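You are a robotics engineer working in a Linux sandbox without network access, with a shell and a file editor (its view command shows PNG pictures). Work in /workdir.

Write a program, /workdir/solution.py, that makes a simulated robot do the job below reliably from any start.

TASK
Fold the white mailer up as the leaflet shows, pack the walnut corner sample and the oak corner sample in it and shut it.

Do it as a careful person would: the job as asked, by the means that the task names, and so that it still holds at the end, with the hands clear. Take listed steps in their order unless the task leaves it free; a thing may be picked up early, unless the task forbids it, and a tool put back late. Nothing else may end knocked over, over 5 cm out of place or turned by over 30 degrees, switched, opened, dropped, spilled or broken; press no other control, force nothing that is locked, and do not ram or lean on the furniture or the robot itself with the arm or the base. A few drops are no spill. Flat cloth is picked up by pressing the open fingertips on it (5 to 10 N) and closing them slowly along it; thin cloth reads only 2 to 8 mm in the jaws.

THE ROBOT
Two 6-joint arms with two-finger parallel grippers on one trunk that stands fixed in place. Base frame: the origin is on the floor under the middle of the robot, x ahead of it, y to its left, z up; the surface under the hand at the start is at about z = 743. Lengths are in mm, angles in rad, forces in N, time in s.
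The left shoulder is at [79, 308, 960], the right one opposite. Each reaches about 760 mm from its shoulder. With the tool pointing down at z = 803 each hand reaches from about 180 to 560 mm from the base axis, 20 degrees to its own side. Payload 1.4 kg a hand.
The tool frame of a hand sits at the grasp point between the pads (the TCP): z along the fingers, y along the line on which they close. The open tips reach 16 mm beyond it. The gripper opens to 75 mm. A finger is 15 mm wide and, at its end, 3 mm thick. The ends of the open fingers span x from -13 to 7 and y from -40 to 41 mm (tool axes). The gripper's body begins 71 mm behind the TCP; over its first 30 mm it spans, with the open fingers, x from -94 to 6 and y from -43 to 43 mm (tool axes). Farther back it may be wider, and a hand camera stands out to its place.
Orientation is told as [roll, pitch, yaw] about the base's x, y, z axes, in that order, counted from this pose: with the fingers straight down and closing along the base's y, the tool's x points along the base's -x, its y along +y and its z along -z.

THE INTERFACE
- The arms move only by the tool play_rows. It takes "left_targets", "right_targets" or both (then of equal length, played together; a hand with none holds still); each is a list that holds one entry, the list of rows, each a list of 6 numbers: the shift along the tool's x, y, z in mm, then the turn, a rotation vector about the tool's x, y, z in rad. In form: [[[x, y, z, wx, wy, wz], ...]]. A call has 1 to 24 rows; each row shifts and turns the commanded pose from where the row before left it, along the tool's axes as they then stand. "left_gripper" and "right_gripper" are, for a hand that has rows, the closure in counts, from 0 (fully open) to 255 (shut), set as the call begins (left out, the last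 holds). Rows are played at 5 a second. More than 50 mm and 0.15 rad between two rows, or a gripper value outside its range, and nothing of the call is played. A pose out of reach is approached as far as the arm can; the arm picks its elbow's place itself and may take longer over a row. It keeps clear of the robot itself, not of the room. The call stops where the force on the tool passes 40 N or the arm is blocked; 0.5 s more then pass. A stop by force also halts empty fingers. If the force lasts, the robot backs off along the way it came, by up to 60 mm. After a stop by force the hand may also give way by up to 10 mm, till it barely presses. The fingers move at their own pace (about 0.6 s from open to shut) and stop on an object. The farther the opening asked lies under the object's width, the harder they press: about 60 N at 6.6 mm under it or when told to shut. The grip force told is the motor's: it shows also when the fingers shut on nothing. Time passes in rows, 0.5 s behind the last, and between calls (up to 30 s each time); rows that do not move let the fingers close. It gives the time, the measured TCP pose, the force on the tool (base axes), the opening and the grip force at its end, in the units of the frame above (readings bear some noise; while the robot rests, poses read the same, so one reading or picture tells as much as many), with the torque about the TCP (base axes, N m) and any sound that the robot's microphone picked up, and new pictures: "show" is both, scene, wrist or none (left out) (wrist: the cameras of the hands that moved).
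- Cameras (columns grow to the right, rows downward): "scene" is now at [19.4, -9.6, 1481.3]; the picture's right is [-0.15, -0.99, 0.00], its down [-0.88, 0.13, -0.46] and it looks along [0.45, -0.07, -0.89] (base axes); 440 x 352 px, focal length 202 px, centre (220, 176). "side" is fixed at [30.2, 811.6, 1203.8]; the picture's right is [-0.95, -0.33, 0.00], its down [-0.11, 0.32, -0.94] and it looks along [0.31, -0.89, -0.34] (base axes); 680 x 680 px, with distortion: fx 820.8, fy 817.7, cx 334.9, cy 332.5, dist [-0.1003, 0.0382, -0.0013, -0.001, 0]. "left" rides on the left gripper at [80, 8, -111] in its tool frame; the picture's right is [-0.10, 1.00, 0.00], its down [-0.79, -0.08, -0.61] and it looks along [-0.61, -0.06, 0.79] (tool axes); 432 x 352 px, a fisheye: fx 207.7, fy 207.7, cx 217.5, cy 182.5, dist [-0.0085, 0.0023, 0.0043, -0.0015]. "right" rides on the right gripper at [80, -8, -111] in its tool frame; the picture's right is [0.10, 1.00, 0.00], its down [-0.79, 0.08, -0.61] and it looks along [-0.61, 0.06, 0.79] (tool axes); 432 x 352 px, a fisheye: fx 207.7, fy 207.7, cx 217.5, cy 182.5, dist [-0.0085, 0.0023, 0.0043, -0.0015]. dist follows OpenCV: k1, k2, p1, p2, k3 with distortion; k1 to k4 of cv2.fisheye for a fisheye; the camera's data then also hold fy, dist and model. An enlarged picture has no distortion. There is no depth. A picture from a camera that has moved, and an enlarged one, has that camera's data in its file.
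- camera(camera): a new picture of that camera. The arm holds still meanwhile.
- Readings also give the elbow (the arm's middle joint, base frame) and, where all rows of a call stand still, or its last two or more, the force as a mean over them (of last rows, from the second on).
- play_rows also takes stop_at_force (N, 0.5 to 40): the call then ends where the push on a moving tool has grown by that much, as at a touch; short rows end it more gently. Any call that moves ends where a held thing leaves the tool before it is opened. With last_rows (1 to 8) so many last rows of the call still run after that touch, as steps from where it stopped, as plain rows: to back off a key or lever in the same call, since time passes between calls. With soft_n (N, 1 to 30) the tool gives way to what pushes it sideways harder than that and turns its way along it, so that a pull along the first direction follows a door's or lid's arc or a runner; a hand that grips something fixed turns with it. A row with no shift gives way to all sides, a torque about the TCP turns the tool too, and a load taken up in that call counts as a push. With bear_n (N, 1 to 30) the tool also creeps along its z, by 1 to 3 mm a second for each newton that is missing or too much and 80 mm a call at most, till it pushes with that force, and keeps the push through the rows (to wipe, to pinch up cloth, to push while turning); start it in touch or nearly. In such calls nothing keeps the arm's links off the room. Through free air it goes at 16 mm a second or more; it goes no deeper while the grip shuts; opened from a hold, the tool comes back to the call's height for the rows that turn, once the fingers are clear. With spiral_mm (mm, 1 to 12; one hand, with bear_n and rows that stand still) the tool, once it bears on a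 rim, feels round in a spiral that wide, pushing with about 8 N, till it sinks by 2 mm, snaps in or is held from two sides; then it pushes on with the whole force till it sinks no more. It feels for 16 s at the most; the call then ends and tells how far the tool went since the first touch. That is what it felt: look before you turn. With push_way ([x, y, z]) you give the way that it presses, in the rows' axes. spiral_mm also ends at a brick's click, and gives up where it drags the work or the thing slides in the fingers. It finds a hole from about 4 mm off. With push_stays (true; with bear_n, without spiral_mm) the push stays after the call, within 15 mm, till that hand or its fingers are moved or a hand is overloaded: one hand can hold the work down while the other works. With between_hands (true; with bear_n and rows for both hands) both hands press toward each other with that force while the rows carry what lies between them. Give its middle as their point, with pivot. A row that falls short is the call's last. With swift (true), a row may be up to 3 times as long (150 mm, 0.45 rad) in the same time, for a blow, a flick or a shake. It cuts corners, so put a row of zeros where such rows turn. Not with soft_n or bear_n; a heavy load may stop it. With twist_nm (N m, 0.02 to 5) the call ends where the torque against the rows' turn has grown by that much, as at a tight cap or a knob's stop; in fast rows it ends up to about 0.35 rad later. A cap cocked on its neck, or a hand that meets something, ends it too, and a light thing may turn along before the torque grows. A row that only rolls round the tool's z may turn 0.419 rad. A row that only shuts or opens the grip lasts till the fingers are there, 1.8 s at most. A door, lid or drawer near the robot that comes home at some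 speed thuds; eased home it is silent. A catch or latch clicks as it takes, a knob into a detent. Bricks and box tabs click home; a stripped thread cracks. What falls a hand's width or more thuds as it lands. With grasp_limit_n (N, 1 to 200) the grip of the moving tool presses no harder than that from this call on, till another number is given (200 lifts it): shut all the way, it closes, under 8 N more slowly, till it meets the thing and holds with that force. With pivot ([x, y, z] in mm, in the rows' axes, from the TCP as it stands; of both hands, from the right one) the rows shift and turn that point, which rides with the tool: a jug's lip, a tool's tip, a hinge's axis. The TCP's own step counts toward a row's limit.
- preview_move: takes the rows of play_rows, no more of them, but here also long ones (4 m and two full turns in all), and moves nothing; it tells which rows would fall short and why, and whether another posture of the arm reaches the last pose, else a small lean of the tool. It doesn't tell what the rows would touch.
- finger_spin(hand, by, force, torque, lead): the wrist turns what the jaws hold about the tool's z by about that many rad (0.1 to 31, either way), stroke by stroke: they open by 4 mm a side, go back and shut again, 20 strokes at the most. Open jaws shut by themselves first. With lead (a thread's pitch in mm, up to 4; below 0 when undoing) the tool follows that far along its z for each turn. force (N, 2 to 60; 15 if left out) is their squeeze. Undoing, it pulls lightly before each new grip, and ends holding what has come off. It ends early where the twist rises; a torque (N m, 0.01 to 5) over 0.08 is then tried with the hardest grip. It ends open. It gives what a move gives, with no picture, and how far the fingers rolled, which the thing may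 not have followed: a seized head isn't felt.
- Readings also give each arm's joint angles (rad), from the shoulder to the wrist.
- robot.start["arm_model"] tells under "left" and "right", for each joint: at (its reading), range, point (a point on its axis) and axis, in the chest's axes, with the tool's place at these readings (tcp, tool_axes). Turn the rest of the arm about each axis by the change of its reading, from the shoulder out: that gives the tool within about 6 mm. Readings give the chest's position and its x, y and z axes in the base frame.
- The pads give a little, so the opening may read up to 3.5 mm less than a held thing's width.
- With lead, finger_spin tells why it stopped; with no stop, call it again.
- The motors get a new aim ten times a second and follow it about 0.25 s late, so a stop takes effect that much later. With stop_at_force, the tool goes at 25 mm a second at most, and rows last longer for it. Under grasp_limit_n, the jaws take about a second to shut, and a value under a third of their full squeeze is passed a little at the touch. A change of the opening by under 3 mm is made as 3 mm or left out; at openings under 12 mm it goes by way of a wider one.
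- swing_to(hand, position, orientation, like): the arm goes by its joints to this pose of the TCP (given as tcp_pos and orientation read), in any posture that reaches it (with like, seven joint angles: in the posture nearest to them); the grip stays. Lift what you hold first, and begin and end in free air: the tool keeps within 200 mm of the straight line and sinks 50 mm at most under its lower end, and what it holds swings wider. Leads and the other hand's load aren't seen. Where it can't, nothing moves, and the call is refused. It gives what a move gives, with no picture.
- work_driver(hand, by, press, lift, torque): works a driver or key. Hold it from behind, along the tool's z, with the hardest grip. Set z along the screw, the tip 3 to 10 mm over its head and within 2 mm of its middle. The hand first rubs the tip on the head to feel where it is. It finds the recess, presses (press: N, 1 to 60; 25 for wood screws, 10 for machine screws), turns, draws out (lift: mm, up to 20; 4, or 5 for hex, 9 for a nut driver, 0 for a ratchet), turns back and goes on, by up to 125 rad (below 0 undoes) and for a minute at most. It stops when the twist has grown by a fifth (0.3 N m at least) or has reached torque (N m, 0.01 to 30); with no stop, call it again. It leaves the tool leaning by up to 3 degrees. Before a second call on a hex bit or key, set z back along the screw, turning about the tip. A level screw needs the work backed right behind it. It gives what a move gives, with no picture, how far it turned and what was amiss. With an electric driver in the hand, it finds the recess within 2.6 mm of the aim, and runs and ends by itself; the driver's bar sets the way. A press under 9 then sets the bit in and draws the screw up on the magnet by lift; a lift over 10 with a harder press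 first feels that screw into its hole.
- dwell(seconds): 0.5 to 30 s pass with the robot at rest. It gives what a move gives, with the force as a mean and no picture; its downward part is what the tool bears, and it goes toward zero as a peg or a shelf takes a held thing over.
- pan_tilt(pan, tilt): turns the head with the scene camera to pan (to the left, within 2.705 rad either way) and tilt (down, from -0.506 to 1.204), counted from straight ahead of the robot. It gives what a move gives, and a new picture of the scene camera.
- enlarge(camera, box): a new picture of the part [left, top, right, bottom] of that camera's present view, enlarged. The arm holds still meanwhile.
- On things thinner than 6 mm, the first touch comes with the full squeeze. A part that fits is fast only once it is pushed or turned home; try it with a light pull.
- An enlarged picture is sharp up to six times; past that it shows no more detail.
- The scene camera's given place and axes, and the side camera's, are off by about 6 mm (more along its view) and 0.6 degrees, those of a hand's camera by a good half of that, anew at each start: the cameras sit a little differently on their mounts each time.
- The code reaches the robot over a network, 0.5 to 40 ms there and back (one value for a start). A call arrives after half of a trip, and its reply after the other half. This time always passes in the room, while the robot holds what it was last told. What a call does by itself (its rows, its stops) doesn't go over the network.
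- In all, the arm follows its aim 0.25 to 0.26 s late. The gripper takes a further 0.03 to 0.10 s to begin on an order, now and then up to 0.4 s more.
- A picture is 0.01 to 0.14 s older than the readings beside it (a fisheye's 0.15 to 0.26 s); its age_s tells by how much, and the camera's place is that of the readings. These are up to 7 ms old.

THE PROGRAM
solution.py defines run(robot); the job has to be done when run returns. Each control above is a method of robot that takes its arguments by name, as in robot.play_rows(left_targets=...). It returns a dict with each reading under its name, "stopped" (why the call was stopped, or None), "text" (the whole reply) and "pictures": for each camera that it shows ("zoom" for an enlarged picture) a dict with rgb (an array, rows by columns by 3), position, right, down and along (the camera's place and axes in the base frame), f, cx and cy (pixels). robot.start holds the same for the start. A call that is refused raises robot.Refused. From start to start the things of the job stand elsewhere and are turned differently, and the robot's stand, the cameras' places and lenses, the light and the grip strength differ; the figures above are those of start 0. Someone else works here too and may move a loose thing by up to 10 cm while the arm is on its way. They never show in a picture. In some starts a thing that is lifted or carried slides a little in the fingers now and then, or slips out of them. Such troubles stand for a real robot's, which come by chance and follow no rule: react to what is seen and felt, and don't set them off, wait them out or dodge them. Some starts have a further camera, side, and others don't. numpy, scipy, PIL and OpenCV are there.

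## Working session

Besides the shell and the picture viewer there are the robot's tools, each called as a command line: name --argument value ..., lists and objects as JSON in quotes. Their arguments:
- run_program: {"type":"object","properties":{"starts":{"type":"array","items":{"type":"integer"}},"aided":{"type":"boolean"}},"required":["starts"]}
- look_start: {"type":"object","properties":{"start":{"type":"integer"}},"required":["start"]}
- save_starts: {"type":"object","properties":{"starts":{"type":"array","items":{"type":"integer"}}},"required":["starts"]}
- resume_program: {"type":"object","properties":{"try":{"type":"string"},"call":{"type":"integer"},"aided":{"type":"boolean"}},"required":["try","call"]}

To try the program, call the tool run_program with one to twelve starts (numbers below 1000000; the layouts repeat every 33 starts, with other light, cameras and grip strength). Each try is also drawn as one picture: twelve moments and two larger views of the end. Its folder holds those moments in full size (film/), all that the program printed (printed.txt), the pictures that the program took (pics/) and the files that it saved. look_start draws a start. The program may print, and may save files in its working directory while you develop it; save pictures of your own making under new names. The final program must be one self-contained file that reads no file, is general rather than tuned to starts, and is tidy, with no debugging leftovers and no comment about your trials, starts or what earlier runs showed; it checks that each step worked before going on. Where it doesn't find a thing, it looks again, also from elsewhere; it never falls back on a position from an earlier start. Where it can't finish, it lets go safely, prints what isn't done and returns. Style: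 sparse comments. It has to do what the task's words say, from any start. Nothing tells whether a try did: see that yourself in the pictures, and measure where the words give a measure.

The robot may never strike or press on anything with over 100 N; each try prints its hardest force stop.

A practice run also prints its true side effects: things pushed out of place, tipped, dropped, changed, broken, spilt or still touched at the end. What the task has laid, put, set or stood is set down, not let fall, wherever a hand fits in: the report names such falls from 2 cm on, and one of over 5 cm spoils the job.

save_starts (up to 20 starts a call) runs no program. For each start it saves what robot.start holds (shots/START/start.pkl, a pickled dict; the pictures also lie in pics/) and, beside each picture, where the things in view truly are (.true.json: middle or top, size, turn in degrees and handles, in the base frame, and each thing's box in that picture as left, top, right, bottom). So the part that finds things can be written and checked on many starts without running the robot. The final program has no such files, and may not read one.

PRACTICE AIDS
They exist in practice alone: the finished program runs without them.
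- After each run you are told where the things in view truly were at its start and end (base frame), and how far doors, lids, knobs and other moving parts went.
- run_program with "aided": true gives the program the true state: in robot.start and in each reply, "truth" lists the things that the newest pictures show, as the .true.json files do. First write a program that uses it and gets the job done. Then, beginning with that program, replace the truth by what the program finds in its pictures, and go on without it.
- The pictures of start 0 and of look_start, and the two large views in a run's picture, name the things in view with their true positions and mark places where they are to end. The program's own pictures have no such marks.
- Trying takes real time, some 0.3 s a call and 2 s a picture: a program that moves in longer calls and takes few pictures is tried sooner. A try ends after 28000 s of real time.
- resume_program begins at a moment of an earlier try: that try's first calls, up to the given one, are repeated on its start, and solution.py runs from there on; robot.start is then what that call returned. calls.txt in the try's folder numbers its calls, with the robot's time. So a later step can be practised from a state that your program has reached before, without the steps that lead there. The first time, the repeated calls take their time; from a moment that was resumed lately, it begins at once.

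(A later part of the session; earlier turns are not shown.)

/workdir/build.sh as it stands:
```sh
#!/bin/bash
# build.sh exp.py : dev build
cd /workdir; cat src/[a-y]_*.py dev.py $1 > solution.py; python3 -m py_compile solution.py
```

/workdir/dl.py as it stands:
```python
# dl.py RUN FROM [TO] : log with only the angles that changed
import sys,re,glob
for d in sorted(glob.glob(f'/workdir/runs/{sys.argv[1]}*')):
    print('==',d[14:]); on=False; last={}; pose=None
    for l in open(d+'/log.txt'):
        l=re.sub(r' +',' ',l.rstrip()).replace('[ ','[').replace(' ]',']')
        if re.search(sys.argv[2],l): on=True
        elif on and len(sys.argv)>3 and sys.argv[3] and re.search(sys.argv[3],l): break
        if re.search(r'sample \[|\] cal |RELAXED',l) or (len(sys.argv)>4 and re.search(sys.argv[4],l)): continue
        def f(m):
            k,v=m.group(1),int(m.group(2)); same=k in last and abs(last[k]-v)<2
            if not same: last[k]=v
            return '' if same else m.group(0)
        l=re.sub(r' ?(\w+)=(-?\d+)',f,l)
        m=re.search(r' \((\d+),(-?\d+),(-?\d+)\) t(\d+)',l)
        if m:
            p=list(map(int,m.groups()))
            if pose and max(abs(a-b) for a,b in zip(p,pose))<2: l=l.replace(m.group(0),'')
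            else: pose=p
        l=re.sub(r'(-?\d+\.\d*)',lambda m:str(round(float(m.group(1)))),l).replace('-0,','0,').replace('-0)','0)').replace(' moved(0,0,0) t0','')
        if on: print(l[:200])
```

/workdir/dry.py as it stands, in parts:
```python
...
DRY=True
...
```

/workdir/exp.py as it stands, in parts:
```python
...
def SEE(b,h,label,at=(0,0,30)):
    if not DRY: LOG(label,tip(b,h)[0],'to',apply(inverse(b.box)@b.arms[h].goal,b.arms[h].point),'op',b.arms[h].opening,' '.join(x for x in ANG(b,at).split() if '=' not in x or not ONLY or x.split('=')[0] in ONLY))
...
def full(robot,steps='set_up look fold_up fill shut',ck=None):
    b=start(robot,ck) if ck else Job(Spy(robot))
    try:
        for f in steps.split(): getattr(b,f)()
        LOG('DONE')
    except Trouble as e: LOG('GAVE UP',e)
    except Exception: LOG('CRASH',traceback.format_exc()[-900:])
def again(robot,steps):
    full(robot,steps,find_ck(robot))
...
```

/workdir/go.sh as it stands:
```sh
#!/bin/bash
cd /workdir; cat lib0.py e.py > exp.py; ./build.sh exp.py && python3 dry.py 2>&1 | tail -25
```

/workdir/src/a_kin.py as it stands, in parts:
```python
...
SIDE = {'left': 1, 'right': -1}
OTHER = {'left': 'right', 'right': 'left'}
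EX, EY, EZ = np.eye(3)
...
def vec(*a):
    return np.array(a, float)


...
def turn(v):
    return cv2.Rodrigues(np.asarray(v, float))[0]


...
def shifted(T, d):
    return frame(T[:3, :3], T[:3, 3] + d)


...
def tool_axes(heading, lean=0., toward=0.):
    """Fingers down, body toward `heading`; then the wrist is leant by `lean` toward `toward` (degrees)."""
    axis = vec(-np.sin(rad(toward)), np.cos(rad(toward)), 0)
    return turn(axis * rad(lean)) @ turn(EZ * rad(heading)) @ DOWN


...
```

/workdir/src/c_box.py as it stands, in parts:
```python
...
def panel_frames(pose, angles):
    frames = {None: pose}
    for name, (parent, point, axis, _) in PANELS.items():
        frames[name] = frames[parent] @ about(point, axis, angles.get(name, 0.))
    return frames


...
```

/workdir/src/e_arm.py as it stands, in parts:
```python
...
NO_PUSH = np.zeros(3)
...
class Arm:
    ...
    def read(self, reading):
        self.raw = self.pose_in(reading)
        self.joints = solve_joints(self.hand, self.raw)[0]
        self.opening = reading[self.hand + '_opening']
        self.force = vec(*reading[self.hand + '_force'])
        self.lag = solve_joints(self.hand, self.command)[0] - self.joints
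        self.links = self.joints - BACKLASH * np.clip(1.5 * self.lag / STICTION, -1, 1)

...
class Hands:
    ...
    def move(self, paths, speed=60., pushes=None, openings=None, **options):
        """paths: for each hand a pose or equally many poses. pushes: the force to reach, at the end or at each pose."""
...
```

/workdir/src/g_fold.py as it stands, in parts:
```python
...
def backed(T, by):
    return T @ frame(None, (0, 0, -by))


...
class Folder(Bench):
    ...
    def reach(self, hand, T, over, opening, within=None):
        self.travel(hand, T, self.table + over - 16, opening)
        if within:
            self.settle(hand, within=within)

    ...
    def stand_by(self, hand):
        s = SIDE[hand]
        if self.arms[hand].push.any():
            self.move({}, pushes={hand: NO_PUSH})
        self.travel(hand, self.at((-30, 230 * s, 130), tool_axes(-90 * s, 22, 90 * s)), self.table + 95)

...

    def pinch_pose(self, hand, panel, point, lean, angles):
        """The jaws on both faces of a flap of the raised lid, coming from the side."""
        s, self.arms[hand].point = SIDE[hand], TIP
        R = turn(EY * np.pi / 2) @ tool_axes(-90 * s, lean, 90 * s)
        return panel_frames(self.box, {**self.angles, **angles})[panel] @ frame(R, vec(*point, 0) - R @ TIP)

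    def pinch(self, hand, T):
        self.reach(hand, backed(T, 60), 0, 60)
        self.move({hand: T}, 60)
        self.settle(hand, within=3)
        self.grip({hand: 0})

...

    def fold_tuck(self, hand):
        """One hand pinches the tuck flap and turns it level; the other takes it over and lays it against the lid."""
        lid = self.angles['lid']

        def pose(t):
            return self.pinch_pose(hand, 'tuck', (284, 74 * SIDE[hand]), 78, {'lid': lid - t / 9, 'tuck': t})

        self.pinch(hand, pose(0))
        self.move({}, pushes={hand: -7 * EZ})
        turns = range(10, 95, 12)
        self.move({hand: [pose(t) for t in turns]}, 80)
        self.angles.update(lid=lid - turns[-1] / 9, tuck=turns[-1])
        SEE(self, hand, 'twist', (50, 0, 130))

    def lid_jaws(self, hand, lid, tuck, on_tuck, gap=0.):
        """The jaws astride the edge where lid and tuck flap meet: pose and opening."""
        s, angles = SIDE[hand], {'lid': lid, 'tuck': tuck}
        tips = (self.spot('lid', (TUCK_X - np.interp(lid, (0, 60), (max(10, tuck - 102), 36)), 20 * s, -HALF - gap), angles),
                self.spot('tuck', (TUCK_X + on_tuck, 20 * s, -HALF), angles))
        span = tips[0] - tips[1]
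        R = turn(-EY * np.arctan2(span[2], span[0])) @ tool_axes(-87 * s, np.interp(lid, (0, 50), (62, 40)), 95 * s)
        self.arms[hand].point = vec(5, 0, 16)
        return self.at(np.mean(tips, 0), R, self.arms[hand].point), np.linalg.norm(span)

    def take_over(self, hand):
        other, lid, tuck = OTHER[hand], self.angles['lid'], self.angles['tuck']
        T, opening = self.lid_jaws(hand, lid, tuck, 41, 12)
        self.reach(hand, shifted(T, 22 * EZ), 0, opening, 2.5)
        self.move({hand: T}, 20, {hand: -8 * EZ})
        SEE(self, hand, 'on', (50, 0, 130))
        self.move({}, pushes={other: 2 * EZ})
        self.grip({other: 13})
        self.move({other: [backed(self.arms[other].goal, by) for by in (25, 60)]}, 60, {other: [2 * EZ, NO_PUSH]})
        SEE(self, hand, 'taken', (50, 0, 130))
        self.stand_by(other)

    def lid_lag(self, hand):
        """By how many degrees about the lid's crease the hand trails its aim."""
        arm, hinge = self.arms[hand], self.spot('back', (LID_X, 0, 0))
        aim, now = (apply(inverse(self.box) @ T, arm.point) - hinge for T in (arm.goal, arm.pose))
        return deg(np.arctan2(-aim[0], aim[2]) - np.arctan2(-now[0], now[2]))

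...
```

```bash
cd /workdir && python3 - <<'EOF'
p='src/g_fold.py'; s=open(p).read()
s=s.replace("""    def pinch_pose(self, hand, panel, point, lean, angles):""","""    def pinch_pose(self, hand, panel, point, lean, angles, flip=1):""")
s=s.replace("R = turn(EY * np.pi / 2) @ tool_axes(-90 * s, lean, 90 * s)","R = turn(EY * np.pi / 2) @ tool_axes(-90 * s * flip, lean, 90 * s)")
a=s.index('    def fold_tuck'); b=s.index('    def lid_jaws')
s=s[:a]+'''    def fold_tuck(self, hand):
        """One hand pinches the tuck flap and turns it till it slopes down; the other can then take it over."""
        begin = vec(self.angles['lid'], self.angles['tuck'])
        end, lean = vec(np.clip(begin[0] + 7, 8, 25), 102), np.interp(begin.sum(), (0, 70), (79, 89))

        def pose(lid, tuck):
            return self.pinch_pose(hand, 'tuck', (290, 73 * SIDE[hand]), lean, {'lid': lid, 'tuck': tuck}, -1)

        self.pinch(hand, pose(*begin), np.interp(begin[1], (0, 70), (50, 22)))
        self.move({}, pushes={hand: -7 * EZ})
        self.move({hand: [pose(*angles) for angles in np.linspace(begin, end, 10)[1:]]}, 80)
        self.angles.update(lid=end[0], tuck=end[1])
        SEE(self, hand, 'twist', (50, 0, 130))

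'''+s[b:]
s=s.replace("""    def pinch(self, hand, T):
        self.reach(hand, backed(T, 60), 0, 60)""","""    def pinch(self, hand, T, opening=60):
        self.reach(hand, backed(T, 60), 0, opening)""")
a=s.index('    def take_over'); b=s.index('    def lid_lag')
s=s[:a]+'''    def take_over(self, hand):
        other, lid, tuck = OTHER[hand], self.angles['lid'], self.angles['tuck']
        T, opening = self.lid_jaws(hand, lid, tuck, 42, 8)
        self.reach(hand, shifted(T, 25 * EZ), 0, opening, 2.5)
        self.move({hand: T}, 20, {hand: -5 * EZ})
        SEE(self, hand, 'on', (50, 0, 130))
        free = shifted(self.arms[other].goal, -7 * panel_frames(self.box, self.angles)['tuck'][:3, 2])
        self.move({other: free}, 20, {other: NO_PUSH}, {other: 19})
        SEE(self, other, 'open', (50, 0, 130))
        self.move({other: backed(free, 60)}, 80)
        SEE(self, hand, 'taken', (50, 0, 130))
        self.stand_by(other)

'''+s[b:]
open(p,'w').write(s)
EOF
cat > e.py <<'EOF'
def run(robot): full(robot,'shut','109_start10/ck_701.pkl') if DRY else again(robot,'shut')
EOF
./go.sh; python3 dry.py 109_start10/ck_701 "PAT='.';LIM=8;b.close_lid()"; sed -n '700,705p' runs/109_start10/calls.txt | cut -c1-80
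```

```text
dry ok
close_lid>fold_tuck left tip/lid:8 tip/tuck:-1 tip/Lwing:3
close_lid>take_over right tip/tuck:-1 tip/lid:8
close_lid>take_over left tip/lid:4 tip/tuck:1 tip/Lwing:-1
close_lid>shut_lid>swing_lid right tip/lid:-1 fing/lid:-1 tip/tuck:-1 fing/tuck:-1
close_lid>shut_lid right tip/front:2 fing/tuck:5 tip/lid:6
dry ok
700 992.5 s enlarge
701 992.5 s camera
702 992.5 s camera
703 992.6 s enlarge
704 992.6 s enlarge
705 998.1 s play_rows
```

resume_program --try "109_start10" --call 704 --aided true

```text
start 10: the program ran to its end; ended at 1059 s after 51 calls; force stops 0; side effects: none; picture: runs/110_start10/film.png
truly, at the start (base frame, mm): white mailer middle [348.0, -16.0, 741.0], turned -84.0 degrees; walnut corner sample middle [459.0, 368.0, 749.0], turned 32.0 degrees; white mailer inside top [352.0, -16.0, 742.0], turned -84.0 degrees; oak corner sample middle [498.0, -380.0, 749.0], turned -148.0 degrees; white mailer left wall top middle [332.0, 158.0, 741.0], turned to -0.0 degrees (shut 90.0, open 0.0); white mailer left inner wall middle [328.0, 192.0, 741.0], turned to -0.0 degrees (shut 90.0, open 0.0); white mailer left outer wall middle [335.0, 123.0, 741.0], turned to 0.0 degrees (shut 90.0, open 0.0); white mailer left back ear middle [432.0, 127.0, 741.0], turned to 0.0 degrees (shut 90.0, open 0.0); white mailer left front ear middle [239.0, 109.0, 741.0], turned to -0.0 degrees (shut 90.0, open 0.0); white mailer right front ear middle [265.0, -160.0, 741.0], turned to -0.0 degrees (shut 90.0, open 0.0); white mailer right outer wall middle [362.0, -156.0, 741.0], turned to 0.0 degrees (shut 90.0, open 0.0); white mailer right wall top middle [365.0, -190.0, 741.0], turned to -0.0 degrees (shut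 90.0, open 0.0); white mailer front wall middle [251.0, -26.0, 741.0], turned to 0.0 degrees (shut 90.0, open 0.0); white mailer left lid wing middle [532.0, 123.0, 741.0], turned to 0.0 degrees (shut 90.0, open 0.0); white mailer right inner wall middle [368.0, -224.0, 741.0], turned to -0.0 degrees (shut 90.0, open 0.0); white mailer back wall middle [446.0, -7.0, 741.0], turned to 0.0 degrees (shut 90.0, open 0.0)
truly, at the end (base frame, mm): white mailer middle [424.0, 4.0, 741.0], turned -94.0 degrees; walnut corner sample middle [420.0, -13.0, 752.0], turned -5.0 degrees; white mailer inside top [428.0, 4.0, 742.0], turned -94.0 degrees; oak corner sample middle [432.0, 28.0, 752.0], turned 174.0 degrees; shirt mount middle [227.0, 678.0, 738.0], turned -80.0 degrees; white mailer left wall top middle [431.0, 109.0, 804.0], turned to 92.0 degrees (shut 90.0, open 0.0); white mailer left front ear middle [394.0, 111.0, 771.0], turned to 89.6 degrees (shut 90.0, open 0.0); white mailer left outer wall middle [431.0, 112.0, 773.0], turned to 89.6 degrees (shut 90.0, open 0.0); white mailer left inner wall middle [431.0, 105.0, 773.0], turned to 87.4 degrees (shut 90.0, open 0.0); white mailer left lid wing middle [431.0, 101.0, 778.0], turned to 89.5 degrees (shut 90.0, open 0.0); white mailer right wall top middle [416.0, -101.0, 804.0], turned to 92.8 degrees (shut 90.0, open 0.0); white mailer right front ear middle [379.0, -99.0, 771.0], turned to 89.6 degrees (shut 90.0, open 0.0); mailer leaflet middle [670.0, -392.0, 872.0], turned -84.0 degrees; white mailer right outer wall middle [416.0, -104.0, 773.0], turned to 89.6 degrees (shut 90.0, open 0.0); white mailer left back ear middle [467.0, 106.0, 771.0], turned to 89.6 degrees (shut 90.0, open 0.0);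 white mailer right inner wall middle [417.0, -97.0, 772.0], turned to 86.6 degrees (shut 90.0, open 0.0)
truly, parts that move: white mailer left wall top turns from 90 (shut) to 0 (open) degrees: -0 at the start, -0.6 to 98.1 on the way, 92 at the end; white mailer left inner wall turns from 90 (shut) to 0 (open) degrees: -0 at the start, -0 to 112.4 on the way, 87.4 at the end; white mailer left outer wall turns from 90 (shut) to 0 (open) degrees: 0 at the start, 0 to 90.5 on the way, 89.6 at the end; white mailer left back ear turns from 90 (shut) to 0 (open) degrees: 0 at the start, -9.4 to 133.1 on the way, 89.6 at the end; white mailer left front ear turns from 90 (shut) to 0 (open) degrees: -0 at the start, -6.9 to 113.6 on the way, 89.6 at the end; white mailer right front ear turns from 90 (shut) to 0 (open) degrees: -0 at the start, -6.9 to 158.7 on the way, 89.6 at the end; white mailer right outer wall turns from 90 (shut) to 0 (open) degrees: 0 at the start, -0.1 to 90.4 on the way, 89.6 at the end; white mailer right wall top turns from 90 (shut) to 0 (open) degrees: -0 at the start, -0 to 99.4 on the way, 92.8 at the end
```

```bash
cd /workdir && python3 dl.py 110 "shut the lid" | sed -E 's/ (L|R)(be|fe|inner|outer|top)=[0-9]+//g'
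```

```text
== 110_start10
[701] STAGE shut the lid
[710] twist [18 75 180] to [22 73 181] op 2 (419,5,-3) t0 back=90 front=90 Lwing=91 lid=10 Rwing=91 tuck=98
[715] on [26 -19 175] to [36 -20 179] op 51 tuck=101
[717] open [16 76 184] to [19 73 188] op 19
[719] taken [25 -18 170] to [36 -20 179] op 51 (421,8,-2) t0 lid=8 tuck=107
[721] STOPPED stopped in row 3 (right hand): the held thing left the tool; the comma [0, 0, 0] [-1, 0, 2]
[723] 8 lag -6 [28 -19 162] to [38 -20 169] op 33 lid=11 tuck=126
[725] 21 lag -1 [16 -23 154] to [16 -20 158] op 34 (423,4,-4) t0 lid=18 tuck=129
[727] 34 lag 2 [1 -21 144] to [-3 -20 143] op 34 lid=28
[729] 47 lag 4 [-14 -20 131] to [-18 -20 124] op 35 lid=39 tuck=126
[731] 60 lag -4 [-36 -18 98] to [-28 -20 102] op 36 lid=62 tuck=119
[733] 70 lag -4 [-41 -18 78] to [-34 -20 85] op 36 lid=73 tuck=117
[735] 74 [-43 -18 78] to [-38 -20 81] op 36 tuck=111
[737] 77 [-44 -19 76] to [-42 -20 78] op 42 lid=76 tuck=100
[739] 80 [-44 -23 73] to [-47 -20 76] op 48 lid=78
[741] 84 [-49 -25 68] to [-51 -20 72] op 52 lid=83 tuck=96
[743] 90 [-50 -24 59] to [-52 -20 65] op 52 lid=90 tuck=89
[745] home [-50 -24 58] to [-52 -20 65] op 52
[752] look moved(3,3,-5) t0
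[752] DONE
```

```bash
cd /workdir && ls && wc -l src/*.py lib0.py dev.py 2>/dev/null; cat src/h_carry.py src/i_job.py
```

```text
__pycache__
benches.pkl
build.sh
cal.pkl
dev.py
dl.py
dry.py
e.py
e_full.py
errs.pkl
exp.py
exp1.py
go.sh
grid.pkl
grid.py
last.sh
lay.pkl
lay.py
lib0.py
lib_old.py
m.png
m2.png
mont.py
off.py
pics
q.py
runs
shots
solution.py
src
st.py
start0
sum.sh
t.py
t0.py
t1.py
t2.py
t3.py
t4.py
t5.py
t6.py
t7.py
t8.py
t9.py
   120 src/a_kin.py
    41 src/b_cam.py
    94 src/c_box.py
   173 src/d_see.py
   386 src/e_arm.py
   204 src/f_cell.py
   431 src/g_fold.py
   247 src/h_carry.py
   209 src/i_job.py
   132 lib0.py
    71 dev.py
  2108 total
# Around the mailer: where the hands pass low over the board, and where they need room above it.
LOW_ZONES = (rectangle((-115, -380), (110, 380)), rectangle((150, 0), (280, 305)))
HIGH_ZONE = np.array([(-130, 0, 0), (-130, -460, 0), (55, -460, 0), (103, -400, 0), (118, -365, 0), (118, 0, 0)])
FAR_LEFT = np.array([(265, 365, 0), (225, 410, 0)])
MIDDLE = vec(70, 0, 0)
CORNERS = np.concatenate([panel[3] for panel in PANELS.values()])


def shoulder_distance(hand, place):
    return np.linalg.norm(place[..., :2] - (60, 300 * SIDE[hand]), axis=-1)


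def grasp(heading, lean, along=9., skew=0.):
    """A tool pose in a sample's frame, with the jaws across one of its two legs."""
    R = tool_axes(heading + skew, lean, heading + skew + 180)
    place = vec(along, -27.5, 0) if heading % 180 == 0 else vec(-27.5, along, 0)
    return frame(R, place + 6 * np.sin(rad(lean)) * EZ - R @ TIP)


def slot(heading):
    """A sample's place in the tray; the one that is turned half round from it completes a frame."""
    return flat_pose(2, 19.5 if heading % 360 >= 180 else -19.5, HALF, heading)


class Carrier(Folder):
    """Carries the samples and slides the flat blank."""

    def ease(self, hand, T, things=None):
        """How well the hand can stand at T and come down to it."""
        ease = min(25, *(200 * self.arms[hand].joints_for(shifted(T, z * EZ))[1] - 6 for z in (0, 50)))
        if things is None or ease < 0:
            return ease
        return min(ease, 10 + self.clearance(hand, T, 60)[1:].min()) - np.sqrt(self.crowding(hand, [shifted(T, 4 * EZ)], 60, things))

    def things_beside(self, index):
        pose = self.samples.pop(index)
        things = cKDTree(self.obstacles())
        self.samples.insert(index, pose)
        return things

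    def grasps(self, index):
        """The ways to take a sample: ease, hand, the grasp to close with and the grasp that results."""
        pose, things, ways = self.samples[index], self.things_beside(index), []
        for hand, heading, lean, along, skew in itertools.product(SIDE, range(0, 360, 90), (5, 30, 45), (9, 27), (0, 20, -20)):
            ease = self.ease(hand, pose @ grasp(heading, lean, along, skew), things)
            if ease > -12:
                ways.append((ease - lean / 10 - along / 3 - abs(skew) / 2, hand, grasp(heading, lean, along, skew), grasp(heading, lean, along)))
        return sorted(ways, key=lambda way: -way[0])

    def pick(self, hand, index, G):
        """Returns False if the sample no longer lies where it was seen."""
        arm, expected = self.arms[hand], self.samples[index]
        arm.point = TIP
        self.reach(hand, shifted(expected @ G, 50 * EZ), 110, 62, 4)
        pose = self.sample_near(self.hand_view(hand), arm.camera, expected, 30)
        if pose is None or apart(pose, expected) > 25:
            return False
        del self.samples[index]
        self.move({hand: [shifted(pose @ G, 28 * EZ), shifted(pose @ G, 2 * EZ)]}, 50)
        self.move({}, pushes={hand: -4 * EZ})
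        self.grip({hand: 0}, grasp_limit_n=200)
        LOG('picked', arm.opening, apply(inverse(pose) @ arm.pose, TIP), apart(pose, expected))
        self.check_hold(hand)
        self.carrying = True
        self.move({}, pushes={hand: NO_PUSH})
        return True

    def check_hold(self, hand):
        if not 11 < self.arms[hand].opening < 28:
            raise Trouble('the sample is not in the jaws')

    def set_down(self, hand, T):
        self.settle(hand, within=2)
        self.check_hold(hand)
        self.move({hand: T}, 30)
        self.move({}, pushes={hand: -5 * EZ})
        self.carrying = False
        self.grip({hand: 38})
        self.move({hand: shifted(T, 35 * EZ)}, 40, {hand: NO_PUSH})

    def shift_sample(self, index, goals):
        """Lays a sample at one of the first goals that a hand can bring it to; False if there is none."""
        pose, things, options = self.samples[index], self.things_beside(index), []
        for first, hand, closing, held in self.grasps(index)[:8]:
            within_reach = (goal for goal in goals if shoulder_distance(hand, goal[:3, 3]) < 590 and self.ease(hand, goal @ held) > 15)
            for rank, goal in enumerate(itertools.islice(within_reach, 0, 120, 4)):
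                second, turning = self.ease(hand, goal @ held, things), abs(heading_of(inverse(pose) @ goal))
                if second > 0:
                    options.append((first + second - rank / 5 - turning / 30, hand, closing, held, goal))
        if not options:
            return False
        _, hand, closing, held, goal = max(options, key=lambda option: option[0])
        goal = shifted(goal, (self.ground(goal) - goal[2, 3]) * EZ)
        LOG('shift', hand, pose[:2, 3], goal[:2, 3], _)
        if self.pick(hand, index, closing):
            self.travel(hand, shifted(goal @ held, 10 * EZ), self.table + (100 if self.angles['front'] > 20 else 42), speed=150)
            self.set_down(hand, goal @ held)
            self.samples.insert(index, goal)
        self.lift_off(hand)
        self.rest(hand)
        return True

    def free_places(self, index, kept_clear):
        """Poses for a sample on the board and outside the mask, the near and roomy ones first."""
        plan, other = self.plan, self.plan.filled([apply(self.samples[1 - index], SAMPLE_OUTLINE)])
        room = np.min([plan.distance(kept_clear) - 8, -self.off_board - 3, self.off_stand - 35, plan.distance(other) - 30], 0)
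        spots, places = plan.places[::3, ::3][room[::3, ::3] > 0], []
        for heading in range(0, 360, 30):
            least = plan.read(room, spots[:, None] + apply(flat_pose(0, 0, 0, heading), SAMPLE_TOP)[:, :2]).min(1)
            cost = np.linalg.norm(spots - self.samples[index][:2, 3], axis=1) - 4 * np.minimum(least, 20)
            places += [(c, flat_pose(*spot, self.table, heading)) for c, spot in zip(cost[least > 0], spots[least > 0])]
        return [pose for _, pose in sorted(places, key=lambda place: place[0])]

    def in_the_way(self, kept_clear):
        distance = self.plan.distance(kept_clear)
        return [i for i, pose in enumerate(self.samples) if self.plan.read(distance, apply(pose, SAMPLE_OUTLINE)).min() < -5]

    def park(self, kept_clear):
        index = min(self.in_the_way(kept_clear), key=lambda i: self.samples[i][1, 3])
        if self.shift_sample(index, self.free_places(index, kept_clear)):
            return
        middle = vec(410, 0.3 * self.box[1, 3], self.table)
        if np.linalg.norm(self.samples[index][:3, 3] - middle) > 40:
            moved = self.shift_sample(index, [flat_pose(*middle, heading) for heading in range(0, 360, 8)])
        else:
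            nook = self.plan.distance(self.plan.filled([apply(self.samples[1 - index], SAMPLE_OUTLINE)])) < 0
            moved = self.shift_sample(1 - index, self.free_places(1 - index, kept_clear | nook)[::-1])
        if not moved:
            raise Trouble('there is no place for a sample')

    def in_tray(self, pose):
        corners = apply(inverse(self.box) @ pose, SAMPLE_OUTLINE)
        return corners[:, 0].min() > -55 and corners[:, 0].max() < 68 and np.abs(corners[:, 1]).max() < 90

    def pack(self):
        """Lays one sample into the tray, or first turns it so that it can be taken the right way."""
        outside = [i for i in (0, 1) if not self.in_tray(self.samples[i])]

        def best_hand(index, heading):
            return max((self.ease(hand, self.samples[index] @ grasp(-heading, 30)), hand) for hand in SIDE)

        def merit(index, heading):
            if len(outside) == 2:
                return min(best_hand(index, heading)[0], 8) + 0.1 * max(-20, best_hand(1 - index, heading + 180)[0])
            other = apply(inverse(self.box) @ self.samples[1 - index], SAMPLE_TOP)
            return min(20, cKDTree(other).query(apply(slot(heading), SAMPLE_TOP))[0].min())

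        index, heading = max(itertools.product(outside, range(0, 360, 90)), key=lambda choice: merit(*choice))
        (ease, hand), G = best_hand(index, heading), grasp(-heading, 30)
        LOG('pack', index, heading, hand, ease)
        if ease < 3:
            goals = self.free_places(index, self.plan.filled([apply(self.box, rectangle((-150, -200), (150, 200)))]))[::3]
            if not self.shift_sample(index, [T for T in goals[:300] if self.ease('left' if T[1, 3] > 0 else 'right', T @ G) > 20]):
                raise Trouble('a sample is out of reach')
        elif self.pick(hand, index, G):
            T = self.box @ slot(heading) @ G
            inward = self.way((-8, -0.9 * slot(heading)[1, 3], 0))
            self.travel(hand, shifted(T, inward + 88 * EZ), self.table + 100, speed=150)
            self.settle(hand, within=3)
            self.check_hold(hand)
            self.move({hand: [shifted(T, inward + 45 * EZ), shifted(T, 30 * EZ)]}, 50)
            self.set_down(hand, T)
            self.samples.insert(index, self.box @ slot(heading))
            self.move({hand: [shifted(T, inward + 50 * EZ), shifted(T, inward + 90 * EZ)]}, 80)
        self.rest(hand)

    def awkwardness(self, pose):
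        """How ill a place of the blank suits the arms, the board and what stands on it."""
        (x, y), plan = pose[:2, 3], self.plan
        heading = heading_of(pose) - 3 - 0.05 * y
        borne = apply(pose, [(-75, 110, 0), (-75, -110, 0), (-25, 262, 0), (-25, -262, 0), (-110, 55, 0),
                             (300, 80, 0), (300, -80, 0)])
        overhang = max(0, *plan.read(self.off_board, borne))
        crowded = max(0, 18 - plan.read(self.off_stand, apply(pose, RIM)).min(), -self.off_stand[plan.filled([apply(pose, HIGH_ZONE)]) > 0].min())
        beyond = max(0, 15 - plan.read(self.off_fence, apply(pose, FAR_LEFT)).min())
        ills = vec(x - 388, max(0, 355 - x), y, heading, overhang, crowded, beyond)
        return np.sum((ills / (25, 7, 70, 3.5, 6, 5, 10)) ** 2)

    def work_place(self):
        def pose(x):
            return flat_pose(x[0], x[1], self.box[2, 3], x[2])
        steps = np.array([(20., 0, 0), (0, 40, 2), (0, 0, 3)])
        return min((pose(climb(lambda x: -self.awkwardness(pose(x)), (380, y, 3), steps)) for y in (-60, 30, 120)), key=self.awkwardness)

    def route(self, goal):
        """Poses of the blank on its way to the goal, clear of the stand."""
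        routes = []
        for aside in itertools.product((0, -30, -60), (0, 40, 80, 120)):
            pivot = apply(goal, MIDDLE) + vec(*aside, 0)
            turning = [shifted(T, pivot - apply(T, MIDDLE)) for T in (self.box, goal)]
            for stations in ([self.box, goal], [self.box, *turning, goal]):
                poses = [blend(A, B, t, MIDDLE) for A, B in zip(stations, stations[1:]) for t in
                         np.linspace(0, 1, 2 + int(np.abs(apply(A, CORNERS) - apply(B, CORNERS)).max() / 15))[1:]]
                near = max(0, 12 - min(self.plan.read(self.off_stand, apply(T, RIM)).min() for T in poses))
                routes.append((len(poses) + 5 * near, [self.box] + poses))
        return min(routes, key=lambda route: route[0])[1]

    def peg(self, hand, pose, corner, off=0.):
        """The shut fingers in one of the blank's four hollow corners."""
        place = apply(pose, corner * (72, 176, 0))
        heading = deg(np.arctan2(place[1] - 300 * SIDE[hand], place[0] - 60))
        lean = np.interp(shoulder_distance(hand, place), (420, 640), (0, 38))
        roll = np.interp(place[0], (230, 310), (1, 0)) * (np.copysign(90, heading) - heading)
        R = tool_axes(heading + roll, lean, heading + 180)
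        size = np.abs((pose[:3, :3].T @ R)[:, :2]) @ (7.5, 2.5)
        return frame(R, apply(pose, corner * (vec(64, 168.5, 0) + size + off) - HALF * EZ) + 6 * np.sin(rad(lean)) * EZ - R @ TIP)

    def slide(self, route):
        """Two fingers in opposite corners take the blank along as far as they reach."""
        clockwise, options = heading_of(inverse(route[0]) @ route[-1]) < 0, []
        for x, y in itertools.product((1, -1), repeat=2):
            corners, count = {'left': vec(x, y, 0), 'right': vec(-x, -y, 0)}, 0
            for pose in route:
                pegs = {hand: self.peg(hand, pose, corners[hand]) for hand in SIDE}
                if (min(self.room(hand, T, 0) for hand, T in pegs.items()) < -12 or
                        gap(*(self.arms[hand].balls(T, 0) for hand, T in pegs.items())) < 35):
                    break
                count += 1
            options.append((count * (1 + 0.5 * ((x * y < 0) == clockwise)), count, corners))
        _, count, corners = max(options, key=lambda option: option[0])
        LOG('slide', count, len(route), corners['left'])
        if count < 2:
            raise Trouble('the mailer is out of reach')

        def pegs(pose, off=0., up=0.):
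            return {hand: shifted(self.peg(hand, pose, corners[hand], off), up * EZ) for hand in SIDE}

        for hand, T in pegs(route[0], 13, 14).items():
            self.arms[hand].point = TIP
            self.reach(hand, T, 70, 0, 2.5)
        self.move(pegs(route[0], 13), 25)
        stations = [pegs(route[0], 13)] + [pegs(pose) for pose in route[:count]]
        paths = {hand: [station[hand] for station in stations] for hand in SIDE}
        pushes = {hand: [2.5 * unit(apply(B, TIP) - apply(A, TIP) + 1e-3) - 4 * EZ for A, B in zip(path, path[1:])]
                  for hand, path in paths.items()}
        self.move({}, pushes={hand: pushes[hand][0] for hand in SIDE})
        self.move({hand: path[1:] for hand, path in paths.items()}, 45, pushes)
        for _ in range(3):
            LOG('slid', *[apply(self.arms[h].pose, TIP) - apply(self.arms[h].goal, TIP) for h in SIDE])
            self.move({}, pushes={hand: arm.push + (apply(arm.goal, TIP) - apply(arm.pose, TIP)) * (0.1, 0.1, 0) + EZ / 2
                                  for hand, arm in self.arms.items()})
        self.box = route[count - 1]
        self.move(pegs(self.box, 6, 2), 30, dict.fromkeys(SIDE, NO_PUSH))
        self.move(pegs(self.box, 8, 50), 80)
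        self.rest()


class Job(Carrier):
    """The folds in the leaflet's order, each looked at and repeated till it has worked."""

    def until(self, what, done, act, tries=6, look=None):
        for _ in range(tries):
            if done():
                return
            STAGE(self, what)
            try:
                act()
            except Trouble as trouble:
                LOG('TROUBLE', trouble, [f'{f.name}:{f.lineno}' for f in traceback.extract_tb(trouble.__traceback__)[1:]])
                self.withdraw()
            (look or self.look)()
        if not done():
            raise Trouble(f'could not {what}')

    def withdraw(self):
        self.carrying = False
        for hand, arm in self.arms.items():
            if span(arm.goal, self.rest_pose(hand)) > 40:
                self.move({}, pushes={hand: NO_PUSH}, openings={hand: arm.opening + 12} if arm.opening > 1 else None)
                self.move({hand: shifted(backed(arm.goal, 65), 15 * EZ)}, 80)
        self.rest()

    def tune_arms(self):
        for hand in SIDE:
            if not (self.calibrate(hand) or self.find_blank() or self.calibrate(hand)):
                raise Trouble(f'the {hand} hand\'s camera does not show the mailer')

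    def set_up(self):
        pose, share = match_blank(self.overview(), self.head, self.table)
        self.middle_y = pose[1, 3] if share > 0.5 else 0.
        self.rest()
        self.find_blank()
        self.survey()
        self.tune_arms()
        self.find_samples()
        self.arrange()

    def arrange(self):
        goal = self.work_place()
        LOG('goal', goal[:2, 3], heading_of(goal), self.awkwardness(goal), self.awkwardness(self.box))

        def well_placed():
            return np.sqrt(self.awkwardness(self.box)) < np.sqrt(self.awkwardness(goal)) + 0.8

        in_place = well_placed()
        route = [self.box] if in_place else self.route(goal)
        kept_clear = self.plan.filled([apply(route[-1], zone) for zone in LOW_ZONES])
        kept_clear |= self.plan.distance(np.max([self.blank_cover(pose) for pose in route], 0)) < 15
        self.until('put the samples aside', lambda: not self.in_the_way(kept_clear), lambda: self.park(kept_clear), 8, self.find_samples)
        if not in_place:
            self.until('slide the mailer within reach', well_placed, lambda: self.slide(self.route(goal)), 8, self.find_blank)
            self.tune_arms()

    def look_inside(self):
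        self.look()
        self.find_samples()

    def fill(self):
        self.rest()
        self.look_inside()
        self.until('pack the samples', lambda: all(map(self.in_tray, self.samples)), self.pack, 9, self.look_inside)

    def bend(self, hand):
        return self.angles[hand + ' top'] + self.angles[hand + ' inner']

    def loosen_side(self, hand):
        self.pry_side(hand)
        self.angles.update({hand + ' top': 3, hand + ' inner': 18})
        self.rest(hand)

    def loosen_front(self):
        self.pry_front()
        self.angles['front'] = 10
        self.move({'left': shifted(self.arms['left'].goal, self.way((0, 40, 20)))}, 100)

    def raise_front(self):
        self.press('right', (30, -50), tool_axes(100, 45, -100), 110, 26)
        self.look()
        self.fold_front()
        self.angles['front'] = 80
        self.lift_off('right')

    def loosen_wing(self):
        self.pry_wing()
        self.angles['left wing'] = 12
        self.rest('left')

    def raise_back(self):
        self.stand_by('left')
        if self.angles['back'] > 28:
            self.reach_under_lid()
        else:
            self.hold_base('right')
            self.look()
            self.slip_under_lid()
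            self.angles['back'] = 26
            self.loosen_back()
            self.angles['back'] = 42
        self.press('right', (-20, -163), tool_axes(0, 35, -90), 90, 24)
        self.look()
        if self.angles['back'] < 25:
            raise Trouble('the lid was not lifted')
        self.fold_back()
        self.angles['back'] = 78
        self.lift_off('right')

    def flatten_wing(self, hand):
        self.hold_base(OTHER[hand])
        self.look()
        self.straighten_wing(hand)
        self.angles[hand + ' wing'] = -2

    def turn_ears(self, hand):
        self.stand_by(hand)
        self.hold_base(OTHER[hand])
        self.look()
        for wall in ('back', 'front'):
            if self.angles[f'{hand} {wall} ear'] < 60:
                self.fold_ear(hand, wall)
                self.angles[f'{hand} {wall} ear'] = 75

    def lift_side(self, hand):
        self.arms[hand].point = TIP
        self.reach(hand, self.side_pose(hand, 255, 5, 62), 90, 0, 2)
        self.look()
        self.raise_side(hand, 0)
        self.angles.update({hand + ' outer': 90, hand + ' front ear': 90, hand + ' back ear': 90})

    def lock_left(self):
        self.stand_by('left')
        self.hold_base('right')
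        self.lift_side('left')
        self.move({'left': [self.behind_side('left', t) for t in (70, 50, 35)]}, 60, {'left': NO_PUSH})
        self.angles['left outer'] = 40
        self.lift_off('right', (0, 0, 110))
        self.look()
        self.straddle_ears('right')
        self.clamp_ears('right', 62, 50, 42)
        self.angles.update(front=84, back=82)
        self.look()
        self.raise_side('left', 35)
        self.clamp_ears('right', 36, 32, 30)
        self.angles.update({'front': 88, 'back': 86, 'left outer': 90})
        self.look()
        self.straddle_side('left')
        self.roll_side('left')
        self.seat_side('left')
        self.locked['left'] = True
        self.move({}, pushes={'right': -5 * EZ})
        self.lift_off('right', (0, 0, 40))

    def lock_right(self):
        self.press('left', (-10, 101, 65), tool_axes(90, 35, 90), 80, 20)
        self.spread_ears('right')
        self.lift_off('right')
        self.lift_off('left', (0, 0, 20))
        self.angles.update({'right front ear': 88, 'right back ear': 88})
        self.look()
        self.press('left', (0, 52), tool_axes(-90, 24, 120), 95, 24)
        self.lift_side('right')
        self.look()
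        self.straddle_side('right')
        self.roll_side('right')
        self.stand_by('left')
        self.seat_side('right')
        self.locked['right'] = True

    def turn_wing(self, hand):
        other = OTHER[hand]
        self.stand_by(hand)
        self.back_lid(other)
        self.fold_wing(hand)
        self.free_flap(hand, hand + ' wing')
        self.angles[hand + ' wing'] = 90
        self.lean_on_base(other, 19, 4)
        self.lift_off(other, (0, 0, 85))
        self.stand_by(other)

    def fold_up(self):
        angles = self.angles
        self.locked = dict.fromkeys(SIDE, False)
        for hand in ('right', 'left'):
            self.until(f'loosen the {hand} side', lambda: self.bend(hand) > 12, lambda: self.loosen_side(hand))
        self.until('loosen the left wing', lambda: angles['left wing'] > 7 or angles['back'] > 10, self.loosen_wing)
        self.until('loosen the front wall', lambda: angles['front'] > 7, self.loosen_front)
        self.until('raise the front wall', lambda: angles['front'] > 68, self.raise_front)
        self.until('raise the back wall', lambda: angles['back'] > 66, self.raise_back)
        self.until('flatten the left wing', lambda: angles['left wing'] < 6, lambda: self.flatten_wing('left'))
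        for hand in SIDE:
            self.until(f'turn the {hand} ears in', lambda: min(angles[hand + ' front ear'], angles[hand + ' back ear']) > 60,
                       lambda: self.turn_ears(hand))
        self.until('lock the left side', lambda: self.locked['left'], self.lock_left, 1)
        self.until('lock the right side', lambda: self.locked['right'], self.lock_right, 1)
        for hand in ('right', 'left'):
            self.until(f'fold the {hand} wing', lambda: angles[hand + ' wing'] > 83, lambda: self.turn_wing(hand))

    def close_lid(self):
        self.fold_tuck('left')
        self.take_over('right')
        self.shut_lid('right')
        self.rest()

    def shut(self):
        self.until('shut the lid', lambda: self.angles['lid'] > 86, self.close_lid, 1)
```

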